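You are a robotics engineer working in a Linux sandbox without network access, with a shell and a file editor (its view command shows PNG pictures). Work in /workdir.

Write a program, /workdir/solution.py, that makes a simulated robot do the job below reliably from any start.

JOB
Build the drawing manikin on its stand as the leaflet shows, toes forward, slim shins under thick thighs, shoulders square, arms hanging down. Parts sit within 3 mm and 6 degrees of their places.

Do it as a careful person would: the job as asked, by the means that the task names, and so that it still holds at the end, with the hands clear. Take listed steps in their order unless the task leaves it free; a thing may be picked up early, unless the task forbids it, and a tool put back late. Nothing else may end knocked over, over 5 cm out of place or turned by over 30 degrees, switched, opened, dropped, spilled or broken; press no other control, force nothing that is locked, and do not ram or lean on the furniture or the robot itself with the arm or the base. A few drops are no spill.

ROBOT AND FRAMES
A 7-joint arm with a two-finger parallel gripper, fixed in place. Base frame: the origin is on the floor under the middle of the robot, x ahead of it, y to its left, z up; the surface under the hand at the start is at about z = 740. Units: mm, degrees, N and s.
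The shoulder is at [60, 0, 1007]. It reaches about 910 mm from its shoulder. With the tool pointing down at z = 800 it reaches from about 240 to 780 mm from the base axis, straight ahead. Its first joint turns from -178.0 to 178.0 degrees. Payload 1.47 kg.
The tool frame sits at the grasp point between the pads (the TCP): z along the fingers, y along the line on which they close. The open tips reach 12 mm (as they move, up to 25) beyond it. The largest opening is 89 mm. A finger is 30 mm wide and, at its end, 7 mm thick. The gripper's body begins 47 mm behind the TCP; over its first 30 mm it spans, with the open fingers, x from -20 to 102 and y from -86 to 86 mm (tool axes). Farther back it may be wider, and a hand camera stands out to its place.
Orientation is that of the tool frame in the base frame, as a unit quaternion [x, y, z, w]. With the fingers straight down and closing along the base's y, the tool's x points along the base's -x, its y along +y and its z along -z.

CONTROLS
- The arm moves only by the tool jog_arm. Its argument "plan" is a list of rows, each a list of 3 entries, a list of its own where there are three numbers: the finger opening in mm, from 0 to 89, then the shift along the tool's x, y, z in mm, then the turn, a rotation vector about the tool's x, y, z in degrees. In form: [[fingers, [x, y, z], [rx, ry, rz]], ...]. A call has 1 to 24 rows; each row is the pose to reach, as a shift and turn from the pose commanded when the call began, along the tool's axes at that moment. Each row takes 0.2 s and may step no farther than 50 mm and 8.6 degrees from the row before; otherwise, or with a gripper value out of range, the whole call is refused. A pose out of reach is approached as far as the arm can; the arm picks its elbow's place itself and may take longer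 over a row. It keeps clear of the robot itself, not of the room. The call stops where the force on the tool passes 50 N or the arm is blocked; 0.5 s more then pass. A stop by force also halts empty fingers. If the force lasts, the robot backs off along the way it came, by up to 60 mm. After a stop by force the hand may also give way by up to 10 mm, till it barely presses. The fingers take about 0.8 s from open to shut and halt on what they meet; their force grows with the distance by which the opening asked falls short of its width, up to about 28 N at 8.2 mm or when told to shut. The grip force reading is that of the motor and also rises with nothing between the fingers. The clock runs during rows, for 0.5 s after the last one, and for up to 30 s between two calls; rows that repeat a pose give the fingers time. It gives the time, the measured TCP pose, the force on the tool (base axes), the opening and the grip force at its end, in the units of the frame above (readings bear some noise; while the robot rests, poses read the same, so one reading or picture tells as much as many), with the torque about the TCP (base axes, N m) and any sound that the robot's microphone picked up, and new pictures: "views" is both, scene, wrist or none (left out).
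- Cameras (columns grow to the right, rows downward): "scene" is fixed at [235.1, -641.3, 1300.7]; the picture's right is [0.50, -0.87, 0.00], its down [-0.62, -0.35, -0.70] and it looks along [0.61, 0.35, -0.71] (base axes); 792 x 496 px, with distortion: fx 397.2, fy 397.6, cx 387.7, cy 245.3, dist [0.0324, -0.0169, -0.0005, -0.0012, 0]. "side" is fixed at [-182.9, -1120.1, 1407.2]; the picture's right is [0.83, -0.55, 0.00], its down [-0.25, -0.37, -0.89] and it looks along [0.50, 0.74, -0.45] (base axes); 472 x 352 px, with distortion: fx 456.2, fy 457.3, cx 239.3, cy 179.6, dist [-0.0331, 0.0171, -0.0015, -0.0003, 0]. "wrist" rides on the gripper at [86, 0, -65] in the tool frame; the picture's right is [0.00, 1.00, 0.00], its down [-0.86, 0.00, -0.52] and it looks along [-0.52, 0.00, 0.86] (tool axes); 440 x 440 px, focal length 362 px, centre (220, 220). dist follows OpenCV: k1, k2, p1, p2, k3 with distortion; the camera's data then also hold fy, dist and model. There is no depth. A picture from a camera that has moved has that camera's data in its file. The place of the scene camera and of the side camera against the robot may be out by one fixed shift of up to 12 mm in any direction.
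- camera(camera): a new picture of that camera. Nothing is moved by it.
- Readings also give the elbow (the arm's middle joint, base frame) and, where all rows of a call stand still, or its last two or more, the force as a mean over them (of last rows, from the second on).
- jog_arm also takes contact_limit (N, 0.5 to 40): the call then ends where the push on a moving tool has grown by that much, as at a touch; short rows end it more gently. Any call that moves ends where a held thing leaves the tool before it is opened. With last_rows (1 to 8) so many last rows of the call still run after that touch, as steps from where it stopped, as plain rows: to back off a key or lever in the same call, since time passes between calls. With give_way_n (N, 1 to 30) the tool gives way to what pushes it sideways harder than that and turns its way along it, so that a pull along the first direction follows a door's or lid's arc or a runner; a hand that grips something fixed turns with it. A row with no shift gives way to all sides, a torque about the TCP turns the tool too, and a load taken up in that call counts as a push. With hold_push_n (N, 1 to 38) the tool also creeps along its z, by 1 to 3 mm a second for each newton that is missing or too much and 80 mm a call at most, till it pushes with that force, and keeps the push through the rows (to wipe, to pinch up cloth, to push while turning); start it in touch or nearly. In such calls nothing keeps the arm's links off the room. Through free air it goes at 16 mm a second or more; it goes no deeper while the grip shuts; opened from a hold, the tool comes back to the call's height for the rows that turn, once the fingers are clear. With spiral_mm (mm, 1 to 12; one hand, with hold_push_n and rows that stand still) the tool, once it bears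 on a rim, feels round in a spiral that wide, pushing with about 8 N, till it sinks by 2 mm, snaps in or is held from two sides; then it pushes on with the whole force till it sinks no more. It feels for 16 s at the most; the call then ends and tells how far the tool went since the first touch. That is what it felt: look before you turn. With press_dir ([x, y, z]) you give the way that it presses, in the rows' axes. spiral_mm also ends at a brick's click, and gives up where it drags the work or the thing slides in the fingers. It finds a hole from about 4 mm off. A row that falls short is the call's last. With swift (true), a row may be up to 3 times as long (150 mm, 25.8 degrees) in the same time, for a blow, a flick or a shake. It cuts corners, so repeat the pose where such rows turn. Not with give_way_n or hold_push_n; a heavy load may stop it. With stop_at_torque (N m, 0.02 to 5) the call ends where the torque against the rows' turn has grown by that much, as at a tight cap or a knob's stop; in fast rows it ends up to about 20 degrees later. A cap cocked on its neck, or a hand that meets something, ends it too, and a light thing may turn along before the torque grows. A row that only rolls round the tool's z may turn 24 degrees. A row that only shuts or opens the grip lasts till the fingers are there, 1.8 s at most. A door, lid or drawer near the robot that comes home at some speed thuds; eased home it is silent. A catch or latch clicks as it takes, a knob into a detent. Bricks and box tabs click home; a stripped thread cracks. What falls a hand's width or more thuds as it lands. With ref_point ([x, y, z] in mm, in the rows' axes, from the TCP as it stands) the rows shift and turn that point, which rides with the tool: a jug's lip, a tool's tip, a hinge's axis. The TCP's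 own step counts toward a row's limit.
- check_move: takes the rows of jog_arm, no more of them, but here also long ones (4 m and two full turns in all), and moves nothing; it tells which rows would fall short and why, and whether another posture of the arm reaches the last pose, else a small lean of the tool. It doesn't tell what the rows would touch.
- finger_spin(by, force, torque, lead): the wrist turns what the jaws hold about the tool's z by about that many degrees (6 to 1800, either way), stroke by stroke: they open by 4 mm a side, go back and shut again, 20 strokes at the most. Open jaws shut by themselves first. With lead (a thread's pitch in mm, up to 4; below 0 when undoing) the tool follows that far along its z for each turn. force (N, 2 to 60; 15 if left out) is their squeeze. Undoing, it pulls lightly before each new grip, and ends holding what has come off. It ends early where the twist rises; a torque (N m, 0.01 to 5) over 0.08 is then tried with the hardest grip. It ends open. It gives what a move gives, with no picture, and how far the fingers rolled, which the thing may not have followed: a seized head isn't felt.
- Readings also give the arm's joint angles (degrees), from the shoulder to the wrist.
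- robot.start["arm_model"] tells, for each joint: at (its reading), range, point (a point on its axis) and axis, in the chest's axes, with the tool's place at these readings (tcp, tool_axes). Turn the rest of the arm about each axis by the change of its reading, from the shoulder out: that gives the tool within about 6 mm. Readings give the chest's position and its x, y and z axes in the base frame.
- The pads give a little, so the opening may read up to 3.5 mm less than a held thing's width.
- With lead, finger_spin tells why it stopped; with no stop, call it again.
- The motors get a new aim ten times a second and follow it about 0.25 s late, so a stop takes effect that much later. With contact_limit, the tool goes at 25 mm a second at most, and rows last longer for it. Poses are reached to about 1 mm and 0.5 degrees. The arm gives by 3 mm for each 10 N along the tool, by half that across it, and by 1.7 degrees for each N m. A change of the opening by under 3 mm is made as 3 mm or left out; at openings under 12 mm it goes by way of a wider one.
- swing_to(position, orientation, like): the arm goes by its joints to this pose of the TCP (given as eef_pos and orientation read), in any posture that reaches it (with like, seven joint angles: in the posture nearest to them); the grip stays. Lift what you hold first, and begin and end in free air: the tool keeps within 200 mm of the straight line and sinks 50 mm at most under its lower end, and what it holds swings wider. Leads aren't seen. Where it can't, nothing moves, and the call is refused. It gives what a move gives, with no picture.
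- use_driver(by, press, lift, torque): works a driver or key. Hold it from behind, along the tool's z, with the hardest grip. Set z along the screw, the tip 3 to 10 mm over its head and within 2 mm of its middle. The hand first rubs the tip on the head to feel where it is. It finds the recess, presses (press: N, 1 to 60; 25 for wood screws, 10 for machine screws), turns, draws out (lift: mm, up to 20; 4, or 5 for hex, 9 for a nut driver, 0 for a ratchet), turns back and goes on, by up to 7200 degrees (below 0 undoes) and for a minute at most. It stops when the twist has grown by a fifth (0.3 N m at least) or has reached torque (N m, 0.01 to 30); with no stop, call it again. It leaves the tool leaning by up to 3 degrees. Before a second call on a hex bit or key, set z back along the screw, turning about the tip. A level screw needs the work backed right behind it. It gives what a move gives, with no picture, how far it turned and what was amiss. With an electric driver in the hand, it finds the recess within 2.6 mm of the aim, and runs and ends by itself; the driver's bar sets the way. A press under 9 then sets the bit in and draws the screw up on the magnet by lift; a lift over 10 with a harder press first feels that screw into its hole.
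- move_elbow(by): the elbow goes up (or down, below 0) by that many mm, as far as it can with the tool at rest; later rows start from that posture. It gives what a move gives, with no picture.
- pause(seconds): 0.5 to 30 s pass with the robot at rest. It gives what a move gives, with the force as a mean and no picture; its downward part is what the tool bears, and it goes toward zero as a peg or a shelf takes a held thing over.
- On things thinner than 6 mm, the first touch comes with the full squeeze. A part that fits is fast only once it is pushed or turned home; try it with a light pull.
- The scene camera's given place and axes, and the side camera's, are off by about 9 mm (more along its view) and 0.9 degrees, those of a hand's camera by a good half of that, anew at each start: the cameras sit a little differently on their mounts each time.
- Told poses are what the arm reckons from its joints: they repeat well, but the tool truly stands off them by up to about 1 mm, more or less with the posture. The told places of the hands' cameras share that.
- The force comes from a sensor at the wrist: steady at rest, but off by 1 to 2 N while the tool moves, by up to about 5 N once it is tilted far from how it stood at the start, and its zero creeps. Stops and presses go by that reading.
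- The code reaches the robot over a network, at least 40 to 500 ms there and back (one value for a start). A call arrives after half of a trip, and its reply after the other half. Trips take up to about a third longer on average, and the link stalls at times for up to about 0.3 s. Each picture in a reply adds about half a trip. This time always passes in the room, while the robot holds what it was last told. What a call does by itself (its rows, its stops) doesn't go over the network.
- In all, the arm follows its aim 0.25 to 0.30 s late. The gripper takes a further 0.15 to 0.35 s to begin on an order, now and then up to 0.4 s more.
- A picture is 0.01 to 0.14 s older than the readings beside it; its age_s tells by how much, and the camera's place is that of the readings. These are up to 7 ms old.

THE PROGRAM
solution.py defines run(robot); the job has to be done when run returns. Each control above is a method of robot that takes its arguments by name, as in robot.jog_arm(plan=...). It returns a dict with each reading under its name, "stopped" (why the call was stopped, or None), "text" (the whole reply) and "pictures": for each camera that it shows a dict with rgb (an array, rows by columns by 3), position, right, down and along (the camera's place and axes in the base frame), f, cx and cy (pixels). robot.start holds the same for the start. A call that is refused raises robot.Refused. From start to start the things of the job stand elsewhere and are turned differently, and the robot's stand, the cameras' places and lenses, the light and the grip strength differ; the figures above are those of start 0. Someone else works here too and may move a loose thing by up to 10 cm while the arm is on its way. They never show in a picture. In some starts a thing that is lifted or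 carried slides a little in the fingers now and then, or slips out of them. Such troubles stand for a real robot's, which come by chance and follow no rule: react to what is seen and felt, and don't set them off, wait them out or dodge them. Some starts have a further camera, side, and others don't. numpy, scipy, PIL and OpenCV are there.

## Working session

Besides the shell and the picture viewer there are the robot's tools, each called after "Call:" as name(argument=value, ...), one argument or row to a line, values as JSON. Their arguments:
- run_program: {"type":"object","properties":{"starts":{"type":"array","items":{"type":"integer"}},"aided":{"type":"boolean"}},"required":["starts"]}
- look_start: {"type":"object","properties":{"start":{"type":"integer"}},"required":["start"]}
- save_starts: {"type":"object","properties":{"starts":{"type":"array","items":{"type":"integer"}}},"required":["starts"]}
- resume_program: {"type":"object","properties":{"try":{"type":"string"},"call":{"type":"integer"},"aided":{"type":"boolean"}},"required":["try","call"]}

Start 0 reads:
time: 0.0
eef_pos: [449.3, -111.0, 1006.6]
orientation: [0.0, 1.0, 0.0, 0.001]
ft_force: [0.0, 0.0, 0.0]
ft_torque: [0.0, 0.0, 0.0]
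gripper_width: 88.8
finger_force: 0.0
joint angles: [-42.5, -15.3, 24.0, 124.8, 6.6, 69.2, 158.4]
elbow: [51.8, 37.2, 1301.8]
chest position: [-0.0, 0.1, 1007.2]
chest axes: [[1.0, 0.0, 0.0], [0.0, 1.0, 0.0], [0.0, 0.0, 1.0]]
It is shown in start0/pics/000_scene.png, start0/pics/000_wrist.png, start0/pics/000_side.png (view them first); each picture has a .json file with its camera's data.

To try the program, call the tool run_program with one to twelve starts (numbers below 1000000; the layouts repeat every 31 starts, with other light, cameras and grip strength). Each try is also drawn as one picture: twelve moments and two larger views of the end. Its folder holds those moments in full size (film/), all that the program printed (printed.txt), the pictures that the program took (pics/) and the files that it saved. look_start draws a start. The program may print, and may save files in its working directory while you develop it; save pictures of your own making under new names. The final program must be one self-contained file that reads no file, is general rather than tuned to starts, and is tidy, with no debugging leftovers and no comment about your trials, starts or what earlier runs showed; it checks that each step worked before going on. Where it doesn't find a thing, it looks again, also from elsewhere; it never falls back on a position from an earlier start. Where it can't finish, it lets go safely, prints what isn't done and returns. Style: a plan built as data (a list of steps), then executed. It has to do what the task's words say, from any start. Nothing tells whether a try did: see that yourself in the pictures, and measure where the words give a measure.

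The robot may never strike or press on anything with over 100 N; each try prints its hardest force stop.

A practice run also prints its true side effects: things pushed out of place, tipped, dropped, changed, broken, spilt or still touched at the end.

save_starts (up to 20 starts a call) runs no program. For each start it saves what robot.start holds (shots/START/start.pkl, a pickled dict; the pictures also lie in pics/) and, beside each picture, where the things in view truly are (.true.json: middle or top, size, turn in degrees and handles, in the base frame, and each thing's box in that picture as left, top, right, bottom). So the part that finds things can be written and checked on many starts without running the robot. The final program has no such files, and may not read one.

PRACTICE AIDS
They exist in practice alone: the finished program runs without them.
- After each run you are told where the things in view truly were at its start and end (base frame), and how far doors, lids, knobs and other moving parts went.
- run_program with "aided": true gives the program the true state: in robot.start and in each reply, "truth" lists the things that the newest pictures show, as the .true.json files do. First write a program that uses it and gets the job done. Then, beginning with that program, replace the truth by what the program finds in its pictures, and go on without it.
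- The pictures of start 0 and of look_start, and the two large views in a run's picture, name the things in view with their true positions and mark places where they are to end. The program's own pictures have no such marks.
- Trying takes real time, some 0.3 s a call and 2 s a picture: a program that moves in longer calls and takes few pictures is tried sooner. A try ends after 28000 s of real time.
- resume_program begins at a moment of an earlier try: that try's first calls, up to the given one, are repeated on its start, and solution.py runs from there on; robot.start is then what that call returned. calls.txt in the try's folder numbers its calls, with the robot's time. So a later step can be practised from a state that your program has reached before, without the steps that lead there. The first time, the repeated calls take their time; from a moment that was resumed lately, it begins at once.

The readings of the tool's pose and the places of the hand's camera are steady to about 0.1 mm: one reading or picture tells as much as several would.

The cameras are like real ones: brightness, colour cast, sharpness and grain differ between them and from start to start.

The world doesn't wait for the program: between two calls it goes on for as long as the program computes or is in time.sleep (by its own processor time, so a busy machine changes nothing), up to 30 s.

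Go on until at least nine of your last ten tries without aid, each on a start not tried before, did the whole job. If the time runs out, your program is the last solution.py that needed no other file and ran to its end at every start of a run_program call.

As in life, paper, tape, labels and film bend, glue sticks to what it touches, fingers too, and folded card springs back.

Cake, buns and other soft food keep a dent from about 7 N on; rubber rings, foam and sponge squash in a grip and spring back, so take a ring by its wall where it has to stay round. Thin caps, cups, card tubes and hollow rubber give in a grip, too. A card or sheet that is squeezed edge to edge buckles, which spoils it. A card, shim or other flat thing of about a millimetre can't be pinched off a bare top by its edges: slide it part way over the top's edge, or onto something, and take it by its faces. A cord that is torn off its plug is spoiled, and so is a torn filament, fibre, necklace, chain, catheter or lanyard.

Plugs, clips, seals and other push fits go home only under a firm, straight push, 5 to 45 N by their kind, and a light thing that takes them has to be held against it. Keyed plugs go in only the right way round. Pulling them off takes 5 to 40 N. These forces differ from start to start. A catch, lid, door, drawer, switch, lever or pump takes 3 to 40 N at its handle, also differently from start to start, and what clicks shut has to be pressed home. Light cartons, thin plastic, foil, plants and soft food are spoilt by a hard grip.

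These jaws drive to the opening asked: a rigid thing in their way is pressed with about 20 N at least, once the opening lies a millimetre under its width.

```bash
cd /workdir; ls -laR . | head -50; cat start0/pics/*.json; nproc; free -g; python3 -c "import sys,cv2,scipy,numpy;print(sys.version,cv2.__version__,scipy.__version__,numpy.__version__)"; pip list 2>/dev/null
```

```text
.:
total 16
drwxr-xr-x  4 agent agent 4096 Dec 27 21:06 .
drwxr-xr-x 22 root  root  4096 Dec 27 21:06 ..
drwxr-xr-x  2 agent agent 4096 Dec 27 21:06 pics
drwxr-xr-x  3 agent agent 4096 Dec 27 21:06 start0

./pics:
total 8
drwxr-xr-x 2 agent agent 4096 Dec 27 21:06 .
drwxr-xr-x 4 agent agent 4096 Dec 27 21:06 ..

./start0:
total 12
drwxr-xr-x 3 agent agent 4096 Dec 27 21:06 .
drwxr-xr-x 4 agent agent 4096 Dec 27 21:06 ..
drwxr-xr-x 2 agent agent 4096 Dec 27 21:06 pics

./start0/pics:
total 1092
drwxr-xr-x 2 agent agent   4096 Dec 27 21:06 .
drwxr-xr-x 3 agent agent   4096 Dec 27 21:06 ..
-rw-r--r-- 1 agent agent    276 Jan  1  1970 000_scene.json
-rw-r--r-- 1 agent agent 556250 Jan  1  1970 000_scene.png
-rw-r--r-- 1 agent agent    279 Jan  1  1970 000_side.json
-rw-r--r-- 1 agent agent 241301 Jan  1  1970 000_side.png
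-rw-r--r-- 1 agent agent    196 Jan  1  1970 000_wrist.json
-rw-r--r-- 1 agent agent 296510 Jan  1  1970 000_wrist.png
{"position": [235.1, -641.3, 1300.7], "right": [0.499, -0.8666, 0.0], "down": [-0.6156, -0.3545, -0.7038], "along": [0.6099, 0.3512, -0.7104], "f": 397.2, "cx": 387.7, "cy": 245.3, "fy": 397.6, "dist": [0.0324, -0.0169, -0.0005, -0.0012, 0], "model": "radial", "age_s": 0.041}{"position": [-182.9, -1120.1, 1407.2], "right": [0.8319, -0.5549, 0.0], "down": [-0.2482, -0.3722, -0.8944], "along": [0.4962, 0.7441, -0.4474], "f": 456.2, "cx": 239.3, "cy": 179.6, "fy": 457.3, "dist": [-0.0331, 0.0171, -0.0015, -0.0003, 0], "model": "radial", "age_s": 0.031}{"position": [361.2, -111.3, 1070.6], "right": [-0.0008, 1.0, -0.0011], "down": [0.8559, 0.0013, 0.5171], "along": [0.5171, -0.0006, -0.8559], "f": 362.3, "cx": 220.0, "cy": 220.0, "age_s": 0.045}2
               total        used        free      shared  buff/cache   available
Mem:               3           0           3           0           0           3
Swap:              0           0           0
3.13.15 (main, Aug  5 2026, 12:25:43) [GCC 15.3.0] 4.12.0 1.16.1 2.3.5
```

View /workdir/start0/pics/000_scene.png

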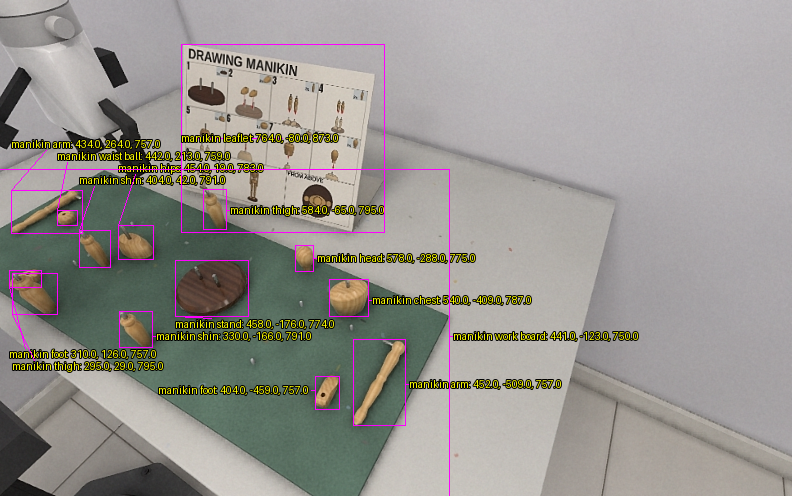

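View /workdir/start0/pics/000_wrist.png

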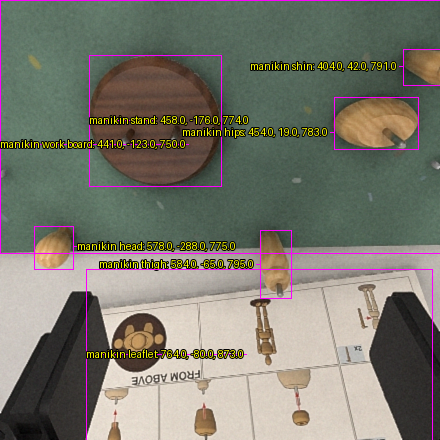

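View /workdir/start0/pics/000_side.png

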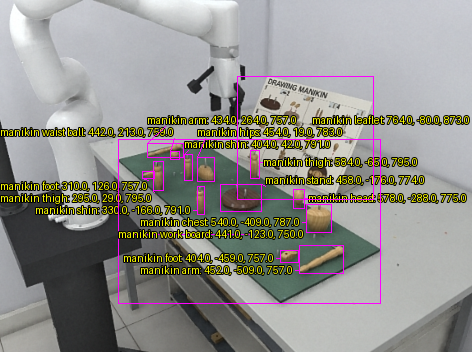

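Call:
save_starts(
  starts=[0,1,2,3,4,5,6,7,8,9,10,11],
)

```text
shots/0: start.pkl, pics/000_scene.true.json, pics/000_wrist.true.json, pics/000_side.true.json
shots/1: start.pkl, pics/000_scene.true.json, pics/000_wrist.true.json, pics/000_side.true.json
shots/2: start.pkl, pics/000_scene.true.json, pics/000_wrist.true.json, pics/000_side.true.json
shots/3: start.pkl, pics/000_scene.true.json, pics/000_wrist.true.json, pics/000_side.true.json
shots/4: start.pkl, pics/000_scene.true.json, pics/000_wrist.true.json, pics/000_side.true.json
shots/5: start.pkl, pics/000_scene.true.json, pics/000_wrist.true.json, pics/000_side.true.json
shots/6: start.pkl, pics/000_scene.true.json, pics/000_wrist.true.json, pics/000_side.true.json
shots/7: start.pkl, pics/000_scene.true.json, pics/000_wrist.true.json, pics/000_side.true.json
shots/8: start.pkl, pics/000_scene.true.json, pics/000_wrist.true.json, pics/000_side.true.json
shots/9: start.pkl, pics/000_scene.true.json, pics/000_wrist.true.json, pics/000_side.true.json
shots/10: start.pkl, pics/000_scene.true.json, pics/000_wrist.true.json, pics/000_side.true.json
shots/11: start.pkl, pics/000_scene.true.json, pics/000_wrist.true.json, pics/000_side.true.json
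```

```bash
cd /workdir; ls -R shots | head -40; cat shots/0/pics/*scene.true.json; python3 -c "
import pickle
d=pickle.load(open('shots/0/start.pkl','rb'))
for k,v in d.items():
    if k!='pictures': print(k,v)
"
```

```text
shots:
0
1
10
11
2
3
4
5
6
7
8
9

shots/0:
pics
start.pkl

shots/0/pics:
000_scene.json
000_scene.png
000_scene.true.json
000_side.json
000_side.png
000_side.true.json
000_wrist.json
000_wrist.png
000_wrist.true.json

shots/1:
pics
start.pkl

shots/1/pics:
000_scene.json
000_scene.png
000_scene.true.json
000_side.json
000_side.png
000_side.true.json
{"time_s": 0.0, "things": [{"name": "manikin stand", "centre": [458.0, -176.0, 774.0], "size": [114.0, 114.0, 50.0], "yaw": 94.0, "tilt": 0, "foot_top_z": [749.0, 799.0], "box": [175, 260, 248, 316]}, {"name": "manikin foot", "centre": [310.0, 126.0, 757.0], "size": [21.0, 48.0, 16.0], "yaw": -130.0, "tilt": 0, "foot_top_z": [749.0, 765.0], "box": [9, 270, 41, 287]}, {"name": "manikin shin", "centre": [404.0, 42.0, 791.0], "size": [22.0, 22.0, 84.0], "yaw": 139.0, "tilt": 0, "foot_top_z": [749.0, 833.0], "box": [79, 230, 110, 267]}, {"name": "manikin thigh", "centre": [295.0, 29.0, 795.0], "size": [28.0, 28.0, 92.0], "yaw": -84.0, "tilt": 0, "foot_top_z": [749.0, 841.0], "box": [12, 273, 57, 314]}, {"name": "manikin foot", "centre": [404.0, -459.0, 757.0], "size": [21.0, 48.0, 16.0], "yaw": 100.0, "tilt": 0, "foot_top_z": [749.0, 765.0], "box": [315, 376, 339, 409]}, {"name": "manikin shin", "centre": [330.0, -166.0, 791.0], "size": [22.0, 22.0, 84.0], "yaw": 21.0, "tilt": 0, "foot_top_z": [749.0, 833.0], "box": [119, 311, 152, 347]}, {"name": "manikin thigh", "centre": [584.0, -65.0, 795.0], "size": [28.0, 28.0, 92.0], "yaw": -3.0, "tilt": 0, "foot_top_z": [749.0, 841.0], "box": [203, 189, 226, 229]},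 {"name": "manikin hips", "centre": [454.0, 19.0, 783.0], "size": [68.0, 40.0, 68.0], "yaw": -85.0, "tilt": 0, "foot_top_z": [749.0, 817.0], "box": [118, 225, 153, 259]}, {"name": "manikin waist ball", "centre": [442.0, 213.0, 759.0], "size": [30.0, 30.0, 20.0], "yaw": 168.0, "tilt": 0, "foot_top_z": [749.0, 769.0], "box": [57, 210, 77, 225]}, {"name": "manikin chest", "centre": [540.0, -409.0, 787.0], "size": [61.0, 40.0, 76.0], "yaw": 141.0, "tilt": 0, "foot_top_z": [749.0, 825.0], "box": [329, 279, 368, 316]}, {"name": "manikin head", "centre": [578.0, -288.0, 775.0], "size": [32.0, 32.0, 53.0], "yaw": -145.0, "tilt": 0, "foot_top_z": [749.0, 802.0], "box": [295, 245, 313, 271]}, {"name": "manikin arm", "centre": [434.0, 264.0, 757.0], "size": [37.0, 20.0, 137.0], "yaw": 91.0, "tilt": 88, "foot_top_z": [745.0, 770.0], "box": [11, 190, 82, 233]}, {"name": "manikin arm", "centre": [452.0, -509.0, 757.0], "size": [37.0, 20.0, 137.0], "yaw": -89.0, "tilt": 88, "foot_top_z": [745.0, 770.0], "box": [353, 339, 405, 425]}, {"name": "manikin work board", "centre": [441.0, -123.0, 750.0], "size": [880.0, 320.0, 20.0], "yaw": -89.0, "tilt": 0, "foot_top_z": [740.0, 760.0], "box": [-25, 169, 449, 503]}, {"name": "manikin leaflet", "centre": [764.0, -80.0, 873.0], "size": [420.0, 193.0, 265.0], "yaw": -80.0, "tilt": 0, "foot_top_z": [740.0, 1005.0], "box": [181, 44, 384, 232]}]}stopped None
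text time: 0.0
eef_pos: [449.3, -111.0, 1006.6]
orientation: [0.0, 1.0, 0.0, 0.001]
ft_force: [0.0, 0.0, 0.0]
ft_torque: [0.0, 0.0, 0.0]
gripper_width: 88.8
finger_force: 0.0
joint angles: [-42.5, -15.3, 24.0, 124.8, 6.6, 69.2, 158.4]
elbow: [51.8, 37.2, 1301.8]
chest position: [-0.0, 0.1, 1007.2]
chest axes: [[1.0, 0.0, 0.0], [0.0, 1.0, 0.0], [0.0, 0.0, 1.0]]
time 0.0
eef_pos [449.3, -111.0, 1006.6]
orientation [0.0, 1.0, 0.0, 0.001]
ft_force [0.0, 0.0, 0.0]
ft_torque [0.0, 0.0, 0.0]
gripper_width 88.8
finger_force 0.0
joint angles [-42.5, -15.3, 24.0, 124.8, 6.6, 69.2, 158.4]
elbow [51.8, 37.2, 1301.8]
chest position [-0.0, 0.1, 1007.2]
chest axes [[1.0, 0.0, 0.0], [0.0, 1.0, 0.0], [0.0, 0.0, 1.0]]
arm_model {'at': [-42.46, -15.28, 23.99, 124.84, 6.59, 69.21, 158.44], 'range': [[-175.0, 175.0], [-116.0, 118.0], [-175.0, 175.0], [-3.0, 181.0], [-175.0, 175.0], [-95.0, 178.0], [-175.0, 175.0]], 'point': [[60.0, 0.0, 0.0], [60.0, 0.0, 0.0], [3.0, 52.1, 282.6], [51.6, 36.6, 295.3], [378.1, -82.9, 246.3], [378.1, -82.9, 246.3], [449.0, -110.8, 149.4]], 'axis': [[0.0, 0.0, 1.0], [0.675, 0.7378, 0.0], [-0.1944, 0.1779, 0.9647], [0.3274, 0.9388, -0.1071], [0.87, -0.3438, -0.3534], [0.3676, 0.93, 0.0002], [0.0016, -0.0003, -1.0]], 'slides': [False, False, False, False, False, False, False], 'tcp': [449.2, -110.9, -0.4], 'tool_axes': [[-1.0, 0.0, -0.0016], [0.0, 1.0, -0.0003], [0.0016, -0.0003, -1.0]]}
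```

```bash
cd /workdir; mkdir -p dev; cat > dev/up.py <<'E'
import sys,cv2
# up.py in out scale [x0 y0 x1 y1]
im=cv2.imread(sys.argv[1]); s=float(sys.argv[3])
if len(sys.argv)>4:
    x0,y0,x1,y1=map(int,sys.argv[4:8]); im=im[y0:y1,x0:x1]
cv2.imwrite(sys.argv[2],cv2.resize(im,None,fx=s,fy=s,interpolation=cv2.INTER_CUBIC))
E
python3 dev/up.py shots/0/pics/000_scene.png /tmp/a.png 3 0 30 460 496; python3 dev/up.py shots/0/pics/000_wrist.png /tmp/b.png 2.5
python3 - <<'E'
import json,pickle
for s in range(12):
    d=pickle.load(open(f'shots/{s}/start.pkl','rb'))
    print(s,d['eef_pos'],d['orientation'],d['chest position'],d['joint angles'],{k:(v['rgb'].shape,v['position'],v['f']) for k,v in d['pictures'].items()})
    T={}
    for c in ['scene','wrist','side']:
        for t in json.load(open(f'shots/{s}/pics/000_{c}.true.json'))['things']:
            T[(t['name'],tuple(t['centre']))]=t
    for t in T.values(): print('   ',t['name'][8:],t['centre'],t['size'],t['yaw'],t['tilt'],t['foot_top_z'])
E
```

```text
0 [449.3, -111.0, 1006.6] [0.0, 1.0, 0.0, 0.001] [-0.0, 0.1, 1007.2] [-42.5, -15.3, 24.0, 124.8, 6.6, 69.2, 158.4] {'scene': ((496, 792, 3), array([ 235.1, -641.3, 1300.7]), 397.2), 'wrist': ((440, 440, 3), array([ 361.2, -111.3, 1070.6]), 362.3), 'side': ((352, 472, 3), array([ -182.9, -1120.1,  1407.2]), 456.2)}
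    stand [458.0, -176.0, 774.0] [114.0, 114.0, 50.0] 94.0 0 [749.0, 799.0]
    foot [310.0, 126.0, 757.0] [21.0, 48.0, 16.0] -130.0 0 [749.0, 765.0]
    shin [404.0, 42.0, 791.0] [22.0, 22.0, 84.0] 139.0 0 [749.0, 833.0]
    thigh [295.0, 29.0, 795.0] [28.0, 28.0, 92.0] -84.0 0 [749.0, 841.0]
    foot [404.0, -459.0, 757.0] [21.0, 48.0, 16.0] 100.0 0 [749.0, 765.0]
    shin [330.0, -166.0, 791.0] [22.0, 22.0, 84.0] 21.0 0 [749.0, 833.0]
    thigh [584.0, -65.0, 795.0] [28.0, 28.0, 92.0] -3.0 0 [749.0, 841.0]
    hips [454.0, 19.0, 783.0] [68.0, 40.0, 68.0] -85.0 0 [749.0, 817.0]
    waist ball [442.0, 213.0, 759.0] [30.0, 30.0, 20.0] 168.0 0 [749.0, 769.0]
    chest [540.0, -409.0, 787.0] [61.0, 40.0, 76.0] 141.0 0 [749.0, 825.0]
    head [578.0, -288.0, 775.0] [32.0, 32.0, 53.0] -145.0 0 [749.0, 802.0]
    arm [434.0, 264.0, 757.0] [37.0, 20.0, 137.0] 91.0 88 [745.0, 770.0]
    arm [452.0, -509.0, 757.0] [37.0, 20.0, 137.0] -89.0 88 [745.0, 770.0]
    work board [441.0, -123.0, 750.0] [880.0, 320.0, 20.0] -89.0 0 [740.0, 760.0]
    leaflet [764.0, -80.0, 873.0] [420.0, 193.0, 265.0] -80.0 0 [740.0, 1005.0]
1 [403.3, -138.1, 1044.3] [0.001, 1.0, 0.001, 0.0] [-0.0, 0.1, 1007.1] [-101.3, -49.1, 54.3, 122.2, 37.9, 91.4, 122.2] {'scene': ((496, 792, 3), array([ 229.4,  492.4, 1456.7]), 358.9), 'wrist': ((440, 440, 3), array([ 318.4, -137.4, 1108.9]), 362.3), 'side': ((352, 472, 3), array([ 612.7, -646.5, 1225.3]), 456.2)}
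    stand [648.0, 267.0, 774.0] [114.0, 114.0, 50.0] 32.0 0 [749.0, 799.0]
    foot [443.0, 605.0, 757.0] [21.0, 48.0, 16.0] 155.0 0 [749.0, 765.0]
    shin [459.0, 201.0, 791.0] [22.0, 22.0, 84.0] 133.0 0 [749.0, 833.0]
    thigh [240.0, 401.0, 795.0] [28.0, 28.0, 92.0] 72.0 0 [749.0, 841.0]
    foot [479.0, 267.0, 757.0] [21.0, 48.0, 16.0] 51.0 0 [749.0, 765.0]
    shin [493.0, 150.0, 791.0] [22.0, 22.0, 84.0] 106.0 0 [749.0, 833.0]
    thigh [525.0, 197.0, 795.0] [28.0, 28.0, 92.0] 16.0 0 [749.0, 841.0]
    hips [349.0, 648.0, 783.0] [68.0, 40.0, 68.0] 10.0 0 [749.0, 817.0]
    waist ball [309.0, 316.0, 759.0] [30.0, 30.0, 20.0] -11.0 0 [749.0, 769.0]
    chest [626.0, 30.0, 787.0] [61.0, 40.0, 76.0] -42.0 0 [749.0, 825.0]
    head [647.0, -40.0, 775.0] [32.0, 32.0, 53.0] 119.0 0 [749.0, 802.0]
    arm [274.0, 550.0, 757.0] [37.0, 20.0, 137.0] 134.0 88 [745.0, 770.0]
    arm [814.0, -3.0, 757.0] [37.0, 20.0, 137.0] -46.0 88 [745.0, 770.0]
2 [458.3, -65.7, 1045.8] [0.0, 1.0, 0.0, 0.0] [0.0, 0.0, 1007.0] [-95.7, -46.8, 60.6, 116.2, 39.4, 91.1, 135.7] {'scene': ((496, 792, 3), array([ 397. ,  634.9, 1458.8]), 323.2), 'wrist': ((440, 440, 3), array([ 373.2,  -64.6, 1110.3]), 362.3), 'side': ((352, 472, 3), array([ 865.2, -453.1, 1217. ]), 416.4)}
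    stand [617.0, 105.0, 774.0] [114.0, 114.0, 50.0] 154.0 0 [749.0, 799.0]
    foot [337.0, 342.0, 757.0] [21.0, 48.0, 16.0] -108.0 0 [749.0, 765.0]
    shin [105.0, 463.0, 791.0] [22.0, 22.0, 84.0] 30.0 0 [749.0, 833.0]
    thigh [302.0, 272.0, 795.0] [28.0, 28.0, 92.0] -9.0 0 [749.0, 841.0]
    foot [394.0, 375.0, 757.0] [21.0, 48.0, 16.0] -163.0 0 [749.0, 765.0]
    shin [609.0, -48.0, 791.0] [22.0, 22.0, 84.0] -102.0 0 [749.0, 833.0]
    thigh [721.0, 172.0, 795.0] [28.0, 28.0, 92.0] 86.0 0 [749.0, 841.0]
    hips [178.0, 424.0, 783.0] [68.0, 40.0, 68.0] -175.0 0 [749.0, 817.0]
    waist ball [376.0, 445.0, 759.0] [30.0, 30.0, 20.0] -115.0 0 [749.0, 769.0]
    chest [632.0, 253.0, 787.0] [61.0, 40.0, 76.0] -60.0 0 [749.0, 825.0]
    head [412.0, 192.0, 775.0] [32.0, 32.0, 53.0] -117.0 0 [749.0, 802.0]
    arm [155.0, 547.0, 757.0] [37.0, 20.0, 137.0] 135.0 88 [745.0, 770.0]
    arm [699.0, -1.0, 757.0] [37.0, 20.0, 137.0] -45.0 88 [745.0, 770.0]
3 [371.2, -6.8, 1101.9] [0.001, 1.0, 0.0, 0.001] [-0.0, 0.3, 1007.1] [82.1, -60.6, -42.5, 120.0, -38.3, 108.0, -135.8] {'scene': ((496, 792, 3), array([ 410. , -637.8, 1459.2]), 334.9), 'wrist': ((440, 440, 3), array([ 283.4,   -6.8, 1166. ]), 362.3), 'side': ((352, 472, 3), array([ -290.1, -1101.2,  1247.8]), 456.2)}
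    stand [526.0, 16.0, 774.0] [114.0, 114.0, 50.0] 61.0 0 [749.0, 799.0]
    foot [373.0, 85.0, 757.0] [21.0, 48.0, 16.0] -110.0 0 [749.0, 765.0]
    shin [457.0, -121.0, 791.0] [22.0, 22.0, 84.0] 24.0 0 [749.0, 833.0]
    thigh [333.0, 187.0, 795.0] [28.0, 28.0, 92.0] 72.0 0 [749.0, 841.0]
    foot [290.0, -225.0, 757.0] [21.0, 48.0, 16.0] -178.0 0 [749.0, 765.0]
    shin [536.0, -472.0, 791.0] [22.0, 22.0, 84.0] 30.0 0 [749.0, 833.0]
    thigh [471.0, -212.0, 795.0] [28.0, 28.0, 92.0] -62.0 0 [749.0, 841.0]
    hips [318.0, 261.0, 783.0] [68.0, 40.0, 68.0] -140.0 0 [749.0, 817.0]
    waist ball [537.0, 186.0, 759.0] [30.0, 30.0, 20.0] -57.0 0 [749.0, 769.0]
    chest [343.0, -137.0, 787.0] [61.0, 40.0, 76.0] -128.0 0 [749.0, 825.0]
    head [448.0, -298.0, 775.0] [32.0, 32.0, 53.0] 47.0 0 [749.0, 802.0]
    arm [453.0, 287.0, 757.0] [37.0, 20.0, 137.0] 88.0 88 [745.0, 770.0]
    arm [431.0, -486.0, 757.0] [37.0, 20.0, 137.0] -92.0 88 [745.0, 770.0]
    work board [441.0, -99.0, 750.0] [880.0, 320.0, 20.0] -92.0 0 [740.0, 760.0]
4 [196.4, 388.9, 996.9] [0.0, 1.0, 0.0, 0.0] [0.0, -0.1, 1007.1] [70.8, -12.0, -0.1, 124.8, 0.0, 67.2, -109.3] {'scene': ((496, 792, 3), array([ 396.9,  494.8, 1294.3]), 357.5), 'wrist': ((440, 440, 3), array([ 109.7,  387.8, 1061.1]), 362.3), 'side': ((352, 472, 3), array([ 529.4, -566.9, 1298.2]), 418.0)}
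    stand [311.0, 424.0, 774.0] [114.0, 114.0, 50.0] 163.0 0 [749.0, 799.0]
    foot [378.0, 201.0, 757.0] [21.0, 48.0, 16.0] 22.0 0 [749.0, 765.0]
    shin [326.0, 245.0, 791.0] [22.0, 22.0, 84.0] -77.0 0 [749.0, 833.0]
    thigh [466.0, 322.0, 795.0] [28.0, 28.0, 92.0] 68.0 0 [749.0, 841.0]
    foot [295.0, 176.0, 757.0] [21.0, 48.0, 16.0] -15.0 0 [749.0, 765.0]
    shin [566.0, 293.0, 791.0] [22.0, 22.0, 84.0] 165.0 0 [749.0, 833.0]
    thigh [451.0, 85.0, 795.0] [28.0, 28.0, 92.0] -140.0 0 [749.0, 841.0]
    hips [65.0, 431.0, 783.0] [68.0, 40.0, 68.0] 81.0 0 [749.0, 817.0]
    waist ball [107.0, 530.0, 759.0] [30.0, 30.0, 20.0] -97.0 0 [749.0, 769.0]
    chest [479.0, 237.0, 787.0] [61.0, 40.0, 76.0] 124.0 0 [749.0, 825.0]
    head [682.0, 1.0, 754.0] [32.0, 32.0, 53.0] -89.0 76 [732.0, 775.0]
    arm [81.0, 614.0, 757.0] [37.0, 20.0, 137.0] 135.0 88 [745.0, 770.0]
    arm [628.0, 67.0, 757.0] [37.0, 20.0, 137.0] -45.0 88 [745.0, 770.0]
    work board [354.0, 339.0, 750.0] [880.0, 320.0, 20.0] -45.0 0 [740.0, 760.0]
5 [384.4, -76.5, 1068.6] [0.0, 1.0, 0.0, 0.0] [-0.0, 0.0, 1007.0] [-34.2, -29.8, 15.9, 126.9, 7.9, 82.0, 158.6] {'scene': ((496, 792, 3), array([  59.5,  491.8, 1456.9]), 313.7), 'wrist': ((440, 440, 3), array([ 296.9,  -75.9, 1132.7]), 362.3), 'side': ((352, 472, 3), array([ 510.1, -857.4, 1174.8]), 456.2)}
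    stand [373.0, 455.0, 774.0] [114.0, 114.0, 50.0] 61.0 0 [749.0, 799.0]
    foot [268.0, 328.0, 757.0] [21.0, 48.0, 16.0] 26.0 0 [749.0, 765.0]
    shin [141.0, 471.0, 791.0] [22.0, 22.0, 84.0] -107.0 0 [749.0, 833.0]
    thigh [444.0, 330.0, 795.0] [28.0, 28.0, 92.0] 167.0 0 [749.0, 841.0]
    foot [320.0, 356.0, 757.0] [21.0, 48.0, 16.0] 48.0 0 [749.0, 765.0]
    shin [603.0, 170.0, 791.0] [22.0, 22.0, 84.0] 141.0 0 [749.0, 833.0]
    thigh [518.0, 82.0, 795.0] [28.0, 28.0, 92.0] 111.0 0 [749.0, 841.0]
    hips [245.0, 689.0, 783.0] [68.0, 40.0, 68.0] 133.0 0 [749.0, 817.0]
    waist ball [29.0, 589.0, 759.0] [30.0, 30.0, 20.0] 179.0 0 [749.0, 769.0]
    chest [399.0, 250.0, 787.0] [61.0, 40.0, 76.0] 101.0 0 [749.0, 825.0]
    head [530.0, 353.0, 775.0] [32.0, 32.0, 53.0] 135.0 0 [749.0, 802.0]
    arm [102.0, 660.0, 757.0] [37.0, 20.0, 137.0] 136.0 88 [745.0, 770.0]
    arm [656.0, 121.0, 757.0] [37.0, 20.0, 137.0] -44.0 88 [745.0, 770.0]
6 [149.8, 479.3, 1090.4] [0.0, 1.0, 0.0, 0.0] [0.0, 0.2, 1007.0] [78.6, 2.0, 0.9, 94.3, 0.0, 83.7, -100.6] {'scene': ((496, 792, 3), array([ 391.9,  488.8, 1297.7]), 319.1), 'wrist': ((440, 440, 3), array([  63.3,  480.8, 1155.1]), 362.3), 'side': ((352, 472, 3), array([ 527.8, -409.4, 1146.2]), 418.8)}
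    stand [391.0, 432.0, 774.0] [114.0, 114.0, 50.0] 111.0 0 [749.0, 799.0]
    foot [-62.0, 583.0, 757.0] [21.0, 48.0, 16.0] 154.0 0 [749.0, 765.0]
    shin [126.0, 702.0, 791.0] [22.0, 22.0, 84.0] 94.0 0 [749.0, 833.0]
    thigh [123.0, 553.0, 795.0] [28.0, 28.0, 92.0] -122.0 0 [749.0, 841.0]
    foot [486.0, 188.0, 757.0] [21.0, 48.0, 16.0] 163.0 0 [749.0, 765.0]
    shin [306.0, 238.0, 791.0] [22.0, 22.0, 84.0] 129.0 0 [749.0, 833.0]
    thigh [343.0, 302.0, 795.0] [28.0, 28.0, 92.0] 23.0 0 [749.0, 841.0]
    hips [234.0, 450.0, 783.0] [68.0, 40.0, 68.0] 22.0 0 [749.0, 817.0]
    waist ball [254.0, 620.0, 759.0] [30.0, 30.0, 20.0] -121.0 0 [749.0, 769.0]
    chest [569.0, 281.0, 787.0] [61.0, 40.0, 76.0] 84.0 0 [749.0, 825.0]
    head [209.0, 299.0, 775.0] [32.0, 32.0, 53.0] 31.0 0 [749.0, 802.0]
    arm [9.0, 682.0, 757.0] [37.0, 20.0, 137.0] 136.0 88 [745.0, 770.0]
    arm [566.0, 145.0, 757.0] [37.0, 20.0, 137.0] -44.0 88 [745.0, 770.0]
    work board [286.0, 412.0, 750.0] [880.0, 320.0, 20.0] -44.0 0 [740.0, 760.0]
7 [138.4, 372.8, 1033.2] [0.0, 1.0, -0.001, 0.001] [-0.0, 0.0, 1006.9] [78.5, -18.9, -0.3, 125.1, -0.2, 73.9, -101.7] {'scene': ((496, 792, 3), array([  51.3,  635.7, 1298.1]), 344.2), 'wrist': ((440, 440, 3), array([  51.1,  372.1, 1097.8]), 362.3), 'side': ((352, 472, 3), array([ 595.1, -895.9, 1234.2]), 456.2)}
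    stand [361.0, 265.0, 774.0] [114.0, 114.0, 50.0] 139.0 0 [749.0, 799.0]
    foot [9.0, 505.0, 757.0] [21.0, 48.0, 16.0] 92.0 0 [749.0, 765.0]
    shin [297.0, 195.0, 791.0] [22.0, 22.0, 84.0] 5.0 0 [749.0, 833.0]
    thigh [357.0, 465.0, 795.0] [28.0, 28.0, 92.0] -144.0 0 [749.0, 841.0]
    foot [446.0, 155.0, 757.0] [21.0, 48.0, 16.0] 93.0 0 [749.0, 765.0]
    shin [444.0, 50.0, 791.0] [22.0, 22.0, 84.0] -112.0 0 [749.0, 833.0]
    thigh [715.0, 198.0, 795.0] [28.0, 28.0, 92.0] 48.0 0 [749.0, 841.0]
    hips [134.0, 501.0, 783.0] [68.0, 40.0, 68.0] -105.0 0 [749.0, 817.0]
    waist ball [295.0, 391.0, 759.0] [30.0, 30.0, 20.0] -156.0 0 [749.0, 769.0]
    chest [539.0, 119.0, 787.0] [61.0, 40.0, 76.0] 83.0 0 [749.0, 825.0]
    head [750.0, 116.0, 775.0] [32.0, 32.0, 53.0] -138.0 0 [749.0, 802.0]
    arm [92.0, 588.0, 757.0] [37.0, 20.0, 137.0] 137.0 88 [745.0, 770.0]
    arm [653.0, 56.0, 757.0] [37.0, 20.0, 137.0] -43.0 88 [745.0, 770.0]
    work board [371.0, 321.0, 750.0] [880.0, 320.0, 20.0] -43.0 0 [740.0, 760.0]
8 [180.2, 406.0, 1054.5] [0.0, 1.0, 0.0, 0.0] [0.1, -0.1, 1007.1] [73.4, -10.9, 0.1, 114.2, 0.0, 76.7, -106.4] {'scene': ((496, 792, 3), array([ 395.9,  636.4, 1298. ]), 330.1), 'wrist': ((440, 440, 3), array([  95.2,  406.8, 1118.7]), 362.3), 'side': ((352, 472, 3), array([ 727.9, -504.4, 1161.8]), 415.6)}
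    stand [349.0, 384.0, 774.0] [114.0, 114.0, 50.0] -168.0 0 [749.0, 799.0]
    foot [147.0, 452.0, 757.0] [21.0, 48.0, 16.0] 176.0 0 [749.0, 765.0]
    shin [76.0, 432.0, 791.0] [22.0, 22.0, 84.0] 15.0 0 [749.0, 833.0]
    thigh [342.0, 563.0, 795.0] [28.0, 28.0, 92.0] -2.0 0 [749.0, 841.0]
    foot [730.0, 137.0, 757.0] [21.0, 48.0, 16.0] 130.0 0 [749.0, 765.0]
    shin [390.0, 59.0, 782.0] [22.0, 22.0, 84.0] -141.0 0 [740.0, 824.0]
    thigh [516.0, 303.0, 795.0] [28.0, 28.0, 92.0] 128.0 0 [749.0, 841.0]
    hips [226.0, 246.0, 783.0] [68.0, 40.0, 68.0] 64.0 0 [749.0, 817.0]
    waist ball [147.0, 539.0, 759.0] [30.0, 30.0, 20.0] 135.0 0 [749.0, 769.0]
    chest [375.0, 221.0, 787.0] [61.0, 40.0, 76.0] 9.0 0 [749.0, 825.0]
    head [452.0, 179.0, 775.0] [32.0, 32.0, 53.0] 54.0 0 [749.0, 802.0]
    arm [117.0, 579.0, 757.0] [37.0, 20.0, 137.0] 135.0 88 [745.0, 770.0]
    arm [663.0, 32.0, 757.0] [37.0, 20.0, 137.0] -45.0 88 [745.0, 770.0]
    work board [389.0, 304.0, 750.0] [880.0, 320.0, 20.0] -45.0 0 [740.0, 760.0]
9 [459.0, -37.9, 1001.7] [-0.001, 1.0, 0.0, 0.0] [0.1, -0.0, 1007.0] [76.6, -44.3, -63.1, 123.4, -38.9, 82.5, -152.1] {'scene': ((496, 792, 3), array([ 219.7, -634.6, 1298.9]), 337.5), 'wrist': ((440, 440, 3), array([ 371.9,  -38.8, 1066.2]), 362.3), 'side': ((352, 472, 3), array([ -53. , -930.4, 1145.2]), 456.2)}
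    stand [520.0, -141.0, 774.0] [114.0, 114.0, 50.0] -17.0 0 [749.0, 799.0]
    foot [500.0, -282.0, 757.0] [21.0, 48.0, 16.0] -58.0 0 [749.0, 765.0]
    shin [543.0, 237.0, 791.0] [22.0, 22.0, 84.0] -23.0 0 [749.0, 833.0]
    thigh [323.0, 158.0, 795.0] [28.0, 28.0, 92.0] -25.0 0 [749.0, 841.0]
    foot [501.0, -552.0, 755.0] [21.0, 48.0, 16.0] -10.0 17 [740.0, 770.0]
    shin [405.0, -427.0, 791.0] [22.0, 22.0, 84.0] 16.0 0 [749.0, 833.0]
    thigh [377.0, -45.0, 795.0] [28.0, 28.0, 92.0] -17.0 0 [749.0, 841.0]
    hips [471.0, 169.0, 783.0] [68.0, 40.0, 68.0] 150.0 0 [749.0, 817.0]
    waist ball [425.0, 38.0, 759.0] [30.0, 30.0, 20.0] 99.0 0 [749.0, 769.0]
    chest [571.0, -393.0, 787.0] [61.0, 40.0, 76.0] -180.0 0 [749.0, 825.0]
    head [423.0, -246.0, 775.0] [32.0, 32.0, 53.0] -87.0 0 [749.0, 802.0]
    arm [439.0, 284.0, 757.0] [37.0, 20.0, 137.0] 89.0 88 [745.0, 770.0]
    arm [421.0, -488.0, 757.0] [37.0, 20.0, 137.0] -91.0 88 [745.0, 770.0]
    work board [428.0, -102.0, 750.0] [880.0, 320.0, 20.0] -91.0 0 [740.0, 760.0]
    leaflet [747.0, -62.0, 873.0] [420.0, 193.0, 265.0] -90.0 0 [740.0, 1005.0]
10 [393.5, 315.1, 1067.3] [0.001, 1.0, 0.0, 0.0] [-0.2, -0.1, 1007.0] [42.8, -4.1, 0.6, 105.0, 0.1, 79.1, -136.6] {'scene': ((496, 792, 3), array([ 399. ,  635.9, 1297.9]), 339.3), 'wrist': ((440, 440, 3), array([ 307.6,  316.6, 1132. ]), 362.3), 'side': ((352, 472, 3), array([ 750.6, -601.1, 1140.8]), 456.2)}
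    stand [559.0, 272.0, 774.0] [114.0, 114.0, 50.0] -175.0 0 [749.0, 799.0]
    foot [486.0, 149.0, 757.0] [21.0, 48.0, 16.0] 57.0 0 [749.0, 765.0]
    shin [348.0, 177.0, 791.0] [22.0, 22.0, 84.0] -138.0 0 [749.0, 833.0]
    thigh [286.0, 499.0, 795.0] [28.0, 28.0, 92.0] -140.0 0 [749.0, 841.0]
    foot [714.0, 145.0, 757.0] [21.0, 48.0, 16.0] 98.0 0 [749.0, 765.0]
    shin [758.0, -33.0, 782.0] [22.0, 22.0, 84.0] 149.0 0 [740.0, 824.0]
    thigh [763.0, 193.0, 795.0] [28.0, 28.0, 92.0] -22.0 0 [749.0, 841.0]
    hips [289.0, 590.0, 783.0] [68.0, 40.0, 68.0] -24.0 0 [749.0, 817.0]
    waist ball [344.0, 382.0, 759.0] [30.0, 30.0, 20.0] -164.0 0 [749.0, 769.0]
    chest [396.0, 148.0, 787.0] [61.0, 40.0, 76.0] -136.0 0 [749.0, 825.0]
    head [644.0, -63.0, 775.0] [32.0, 32.0, 53.0] -58.0 0 [749.0, 802.0]
    arm [170.0, 571.0, 757.0] [37.0, 20.0, 137.0] 135.0 88 [745.0, 770.0]
    arm [716.0, 24.0, 757.0] [37.0, 20.0, 137.0] -45.0 88 [745.0, 770.0]
    work board [442.0, 296.0, 750.0] [880.0, 320.0, 20.0] -45.0 0 [740.0, 760.0]
    leaflet [653.0, 536.0, 873.0] [420.0, 193.0, 265.0] -53.0 0 [740.0, 1005.0]
11 [386.0, -155.8, 1074.8] [0.0, 1.0, 0.0, 0.001] [0.1, 0.1, 1007.0] [-98.7, -44.1, 49.3, 119.4, 32.0, 92.4, 122.8] {'scene': ((496, 792, 3), array([ 227.3,  638.3, 1457.7]), 326.6), 'wrist': ((440, 440, 3), array([ 299.7, -154.3, 1139.1]), 362.3), 'side': ((352, 472, 3), array([ 820.9, -479. , 1108.7]), 419.9)}
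    stand [255.0, 273.0, 774.0] [114.0, 114.0, 50.0] -122.0 0 [749.0, 799.0]
    foot [495.0, 189.0, 757.0] [21.0, 48.0, 16.0] 22.0 0 [749.0, 765.0]
    shin [414.0, 221.0, 791.0] [22.0, 22.0, 84.0] 6.0 0 [749.0, 833.0]
    thigh [374.0, 457.0, 795.0] [28.0, 28.0, 92.0] 59.0 0 [749.0, 841.0]
    foot [460.0, 411.0, 757.0] [21.0, 48.0, 16.0] 62.0 0 [749.0, 765.0]
    shin [735.0, 106.0, 791.0] [22.0, 22.0, 84.0] 179.0 0 [749.0, 833.0]
    thigh [520.0, 8.0, 795.0] [28.0, 28.0, 92.0] 122.0 0 [749.0, 841.0]
    hips [303.0, 595.0, 783.0] [68.0, 40.0, 68.0] 149.0 0 [749.0, 817.0]
    waist ball [345.0, 332.0, 759.0] [30.0, 30.0, 20.0] 113.0 0 [749.0, 769.0]
    chest [577.0, 126.0, 787.0] [61.0, 40.0, 76.0] 104.0 0 [749.0, 825.0]
    head [690.0, 203.0, 775.0] [32.0, 32.0, 53.0] -176.0 0 [749.0, 802.0]
    arm [123.0, 562.0, 757.0] [37.0, 20.0, 137.0] 135.0 88 [745.0, 770.0]
    arm [674.0, 20.0, 757.0] [37.0, 20.0, 137.0] -45.0 88 [745.0, 770.0]
```

View /tmp/a.png

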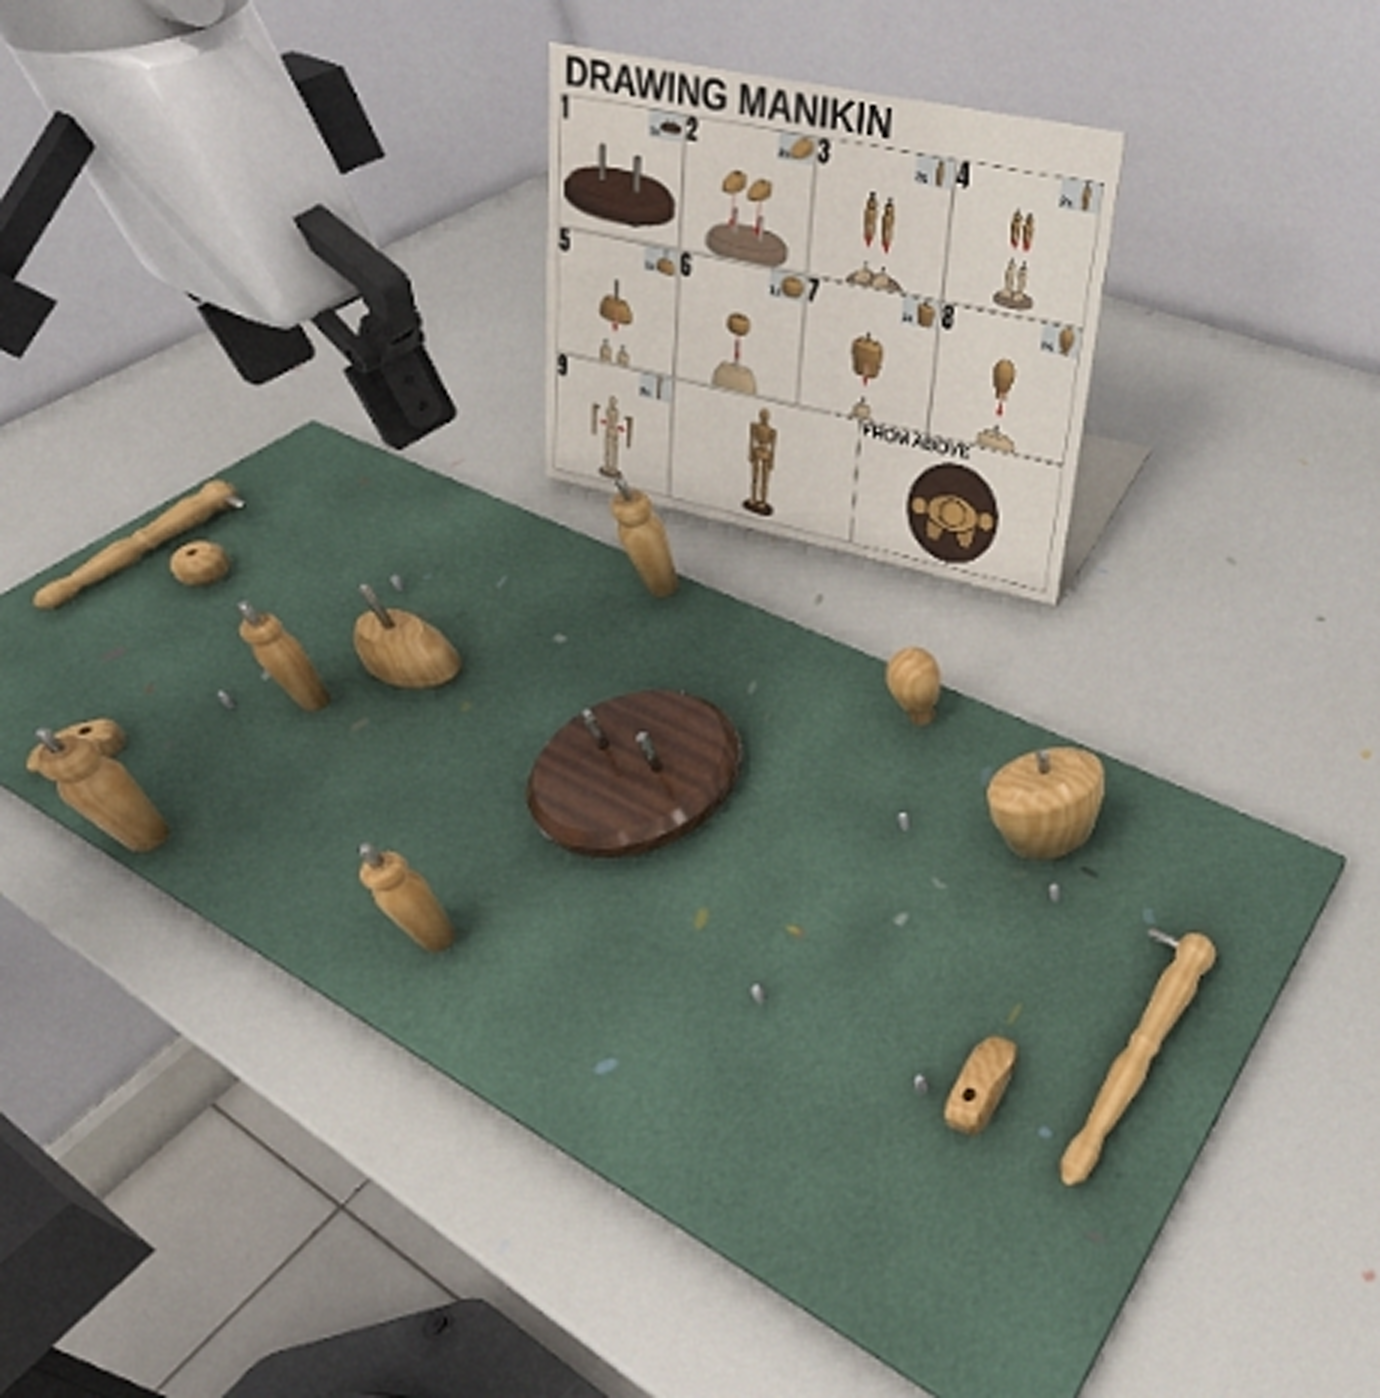

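View /tmp/b.png

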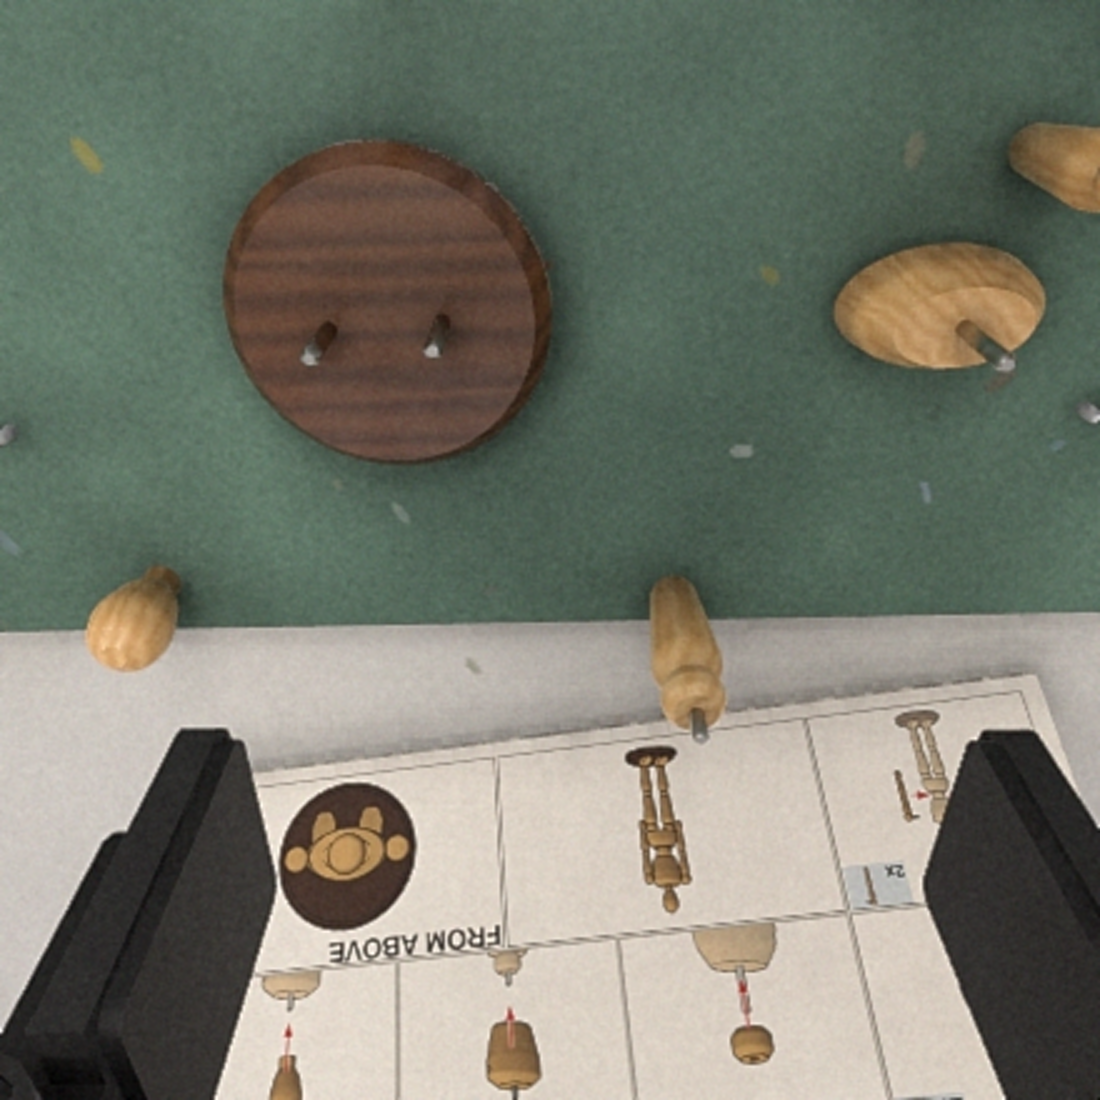

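Call:
save_starts(
  starts=[12,13,14,15,16,17,18,19,20],
)

```text
shots/12: start.pkl, pics/000_scene.true.json, pics/000_wrist.true.json, pics/000_side.true.json
shots/13: start.pkl, pics/000_scene.true.json, pics/000_wrist.true.json, pics/000_side.true.json
shots/14: start.pkl, pics/000_scene.true.json, pics/000_wrist.true.json, pics/000_side.true.json
shots/15: start.pkl, pics/000_scene.true.json, pics/000_wrist.true.json, pics/000_side.true.json
shots/16: start.pkl, pics/000_scene.true.json, pics/000_wrist.true.json, pics/000_side.true.json
shots/17: start.pkl, pics/000_scene.true.json, pics/000_wrist.true.json, pics/000_side.true.json
shots/18: start.pkl, pics/000_scene.true.json, pics/000_wrist.true.json, pics/000_side.true.json
shots/19: start.pkl, pics/000_scene.true.json, pics/000_wrist.true.json, pics/000_side.true.json
shots/20: start.pkl, pics/000_scene.true.json, pics/000_wrist.true.json, pics/000_side.true.json
```

Call:
look_start(
  start=4,
)

```text
time: 0.0
eef_pos: [196.4, 388.9, 996.9]
orientation: [0.0, 1.0, 0.0, 0.0]
ft_force: [0.0, 0.0, 0.0]
ft_torque: [0.0, 0.0, 0.0]
gripper_width: 88.8
finger_force: 0.0
joint angles: [70.8, -12.0, -0.1, 124.8, 0.0, 67.2, -109.3]
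elbow: [56.9, -8.9, 1305.0]
chest position: [0.0, -0.1, 1007.1]
chest axes: [[1.0, -0.0002, 0.0], [0.0002, 1.0, 0.0], [0.0, 0.0, 1.0]]
pictures: runs/003_start4/pics/000_scene.png, runs/003_start4/pics/000_wrist.png, runs/003_start4/pics/000_side.png
```

```bash
cd /workdir; python3 - <<'E'
import cv2,numpy as np
ims=[cv2.imread(f'shots/{s}/pics/000_scene.png') for s in range(1,7)]
print([i.shape for i in ims])
cv2.imwrite('/tmp/a.png',np.vstack([np.hstack(ims[i:i+2]) for i in (0,2,4)]))
ims=[cv2.imread(f'shots/{s}/pics/000_wrist.png') for s in range(0,12)]
cv2.imwrite('/tmp/b.png',np.vstack([np.hstack(ims[i:i+4]) for i in (0,4,8)]))
E
ls pics
```

```text
[(496, 792, 3), (496, 792, 3), (496, 792, 3), (496, 792, 3), (496, 792, 3), (496, 792, 3)]
```

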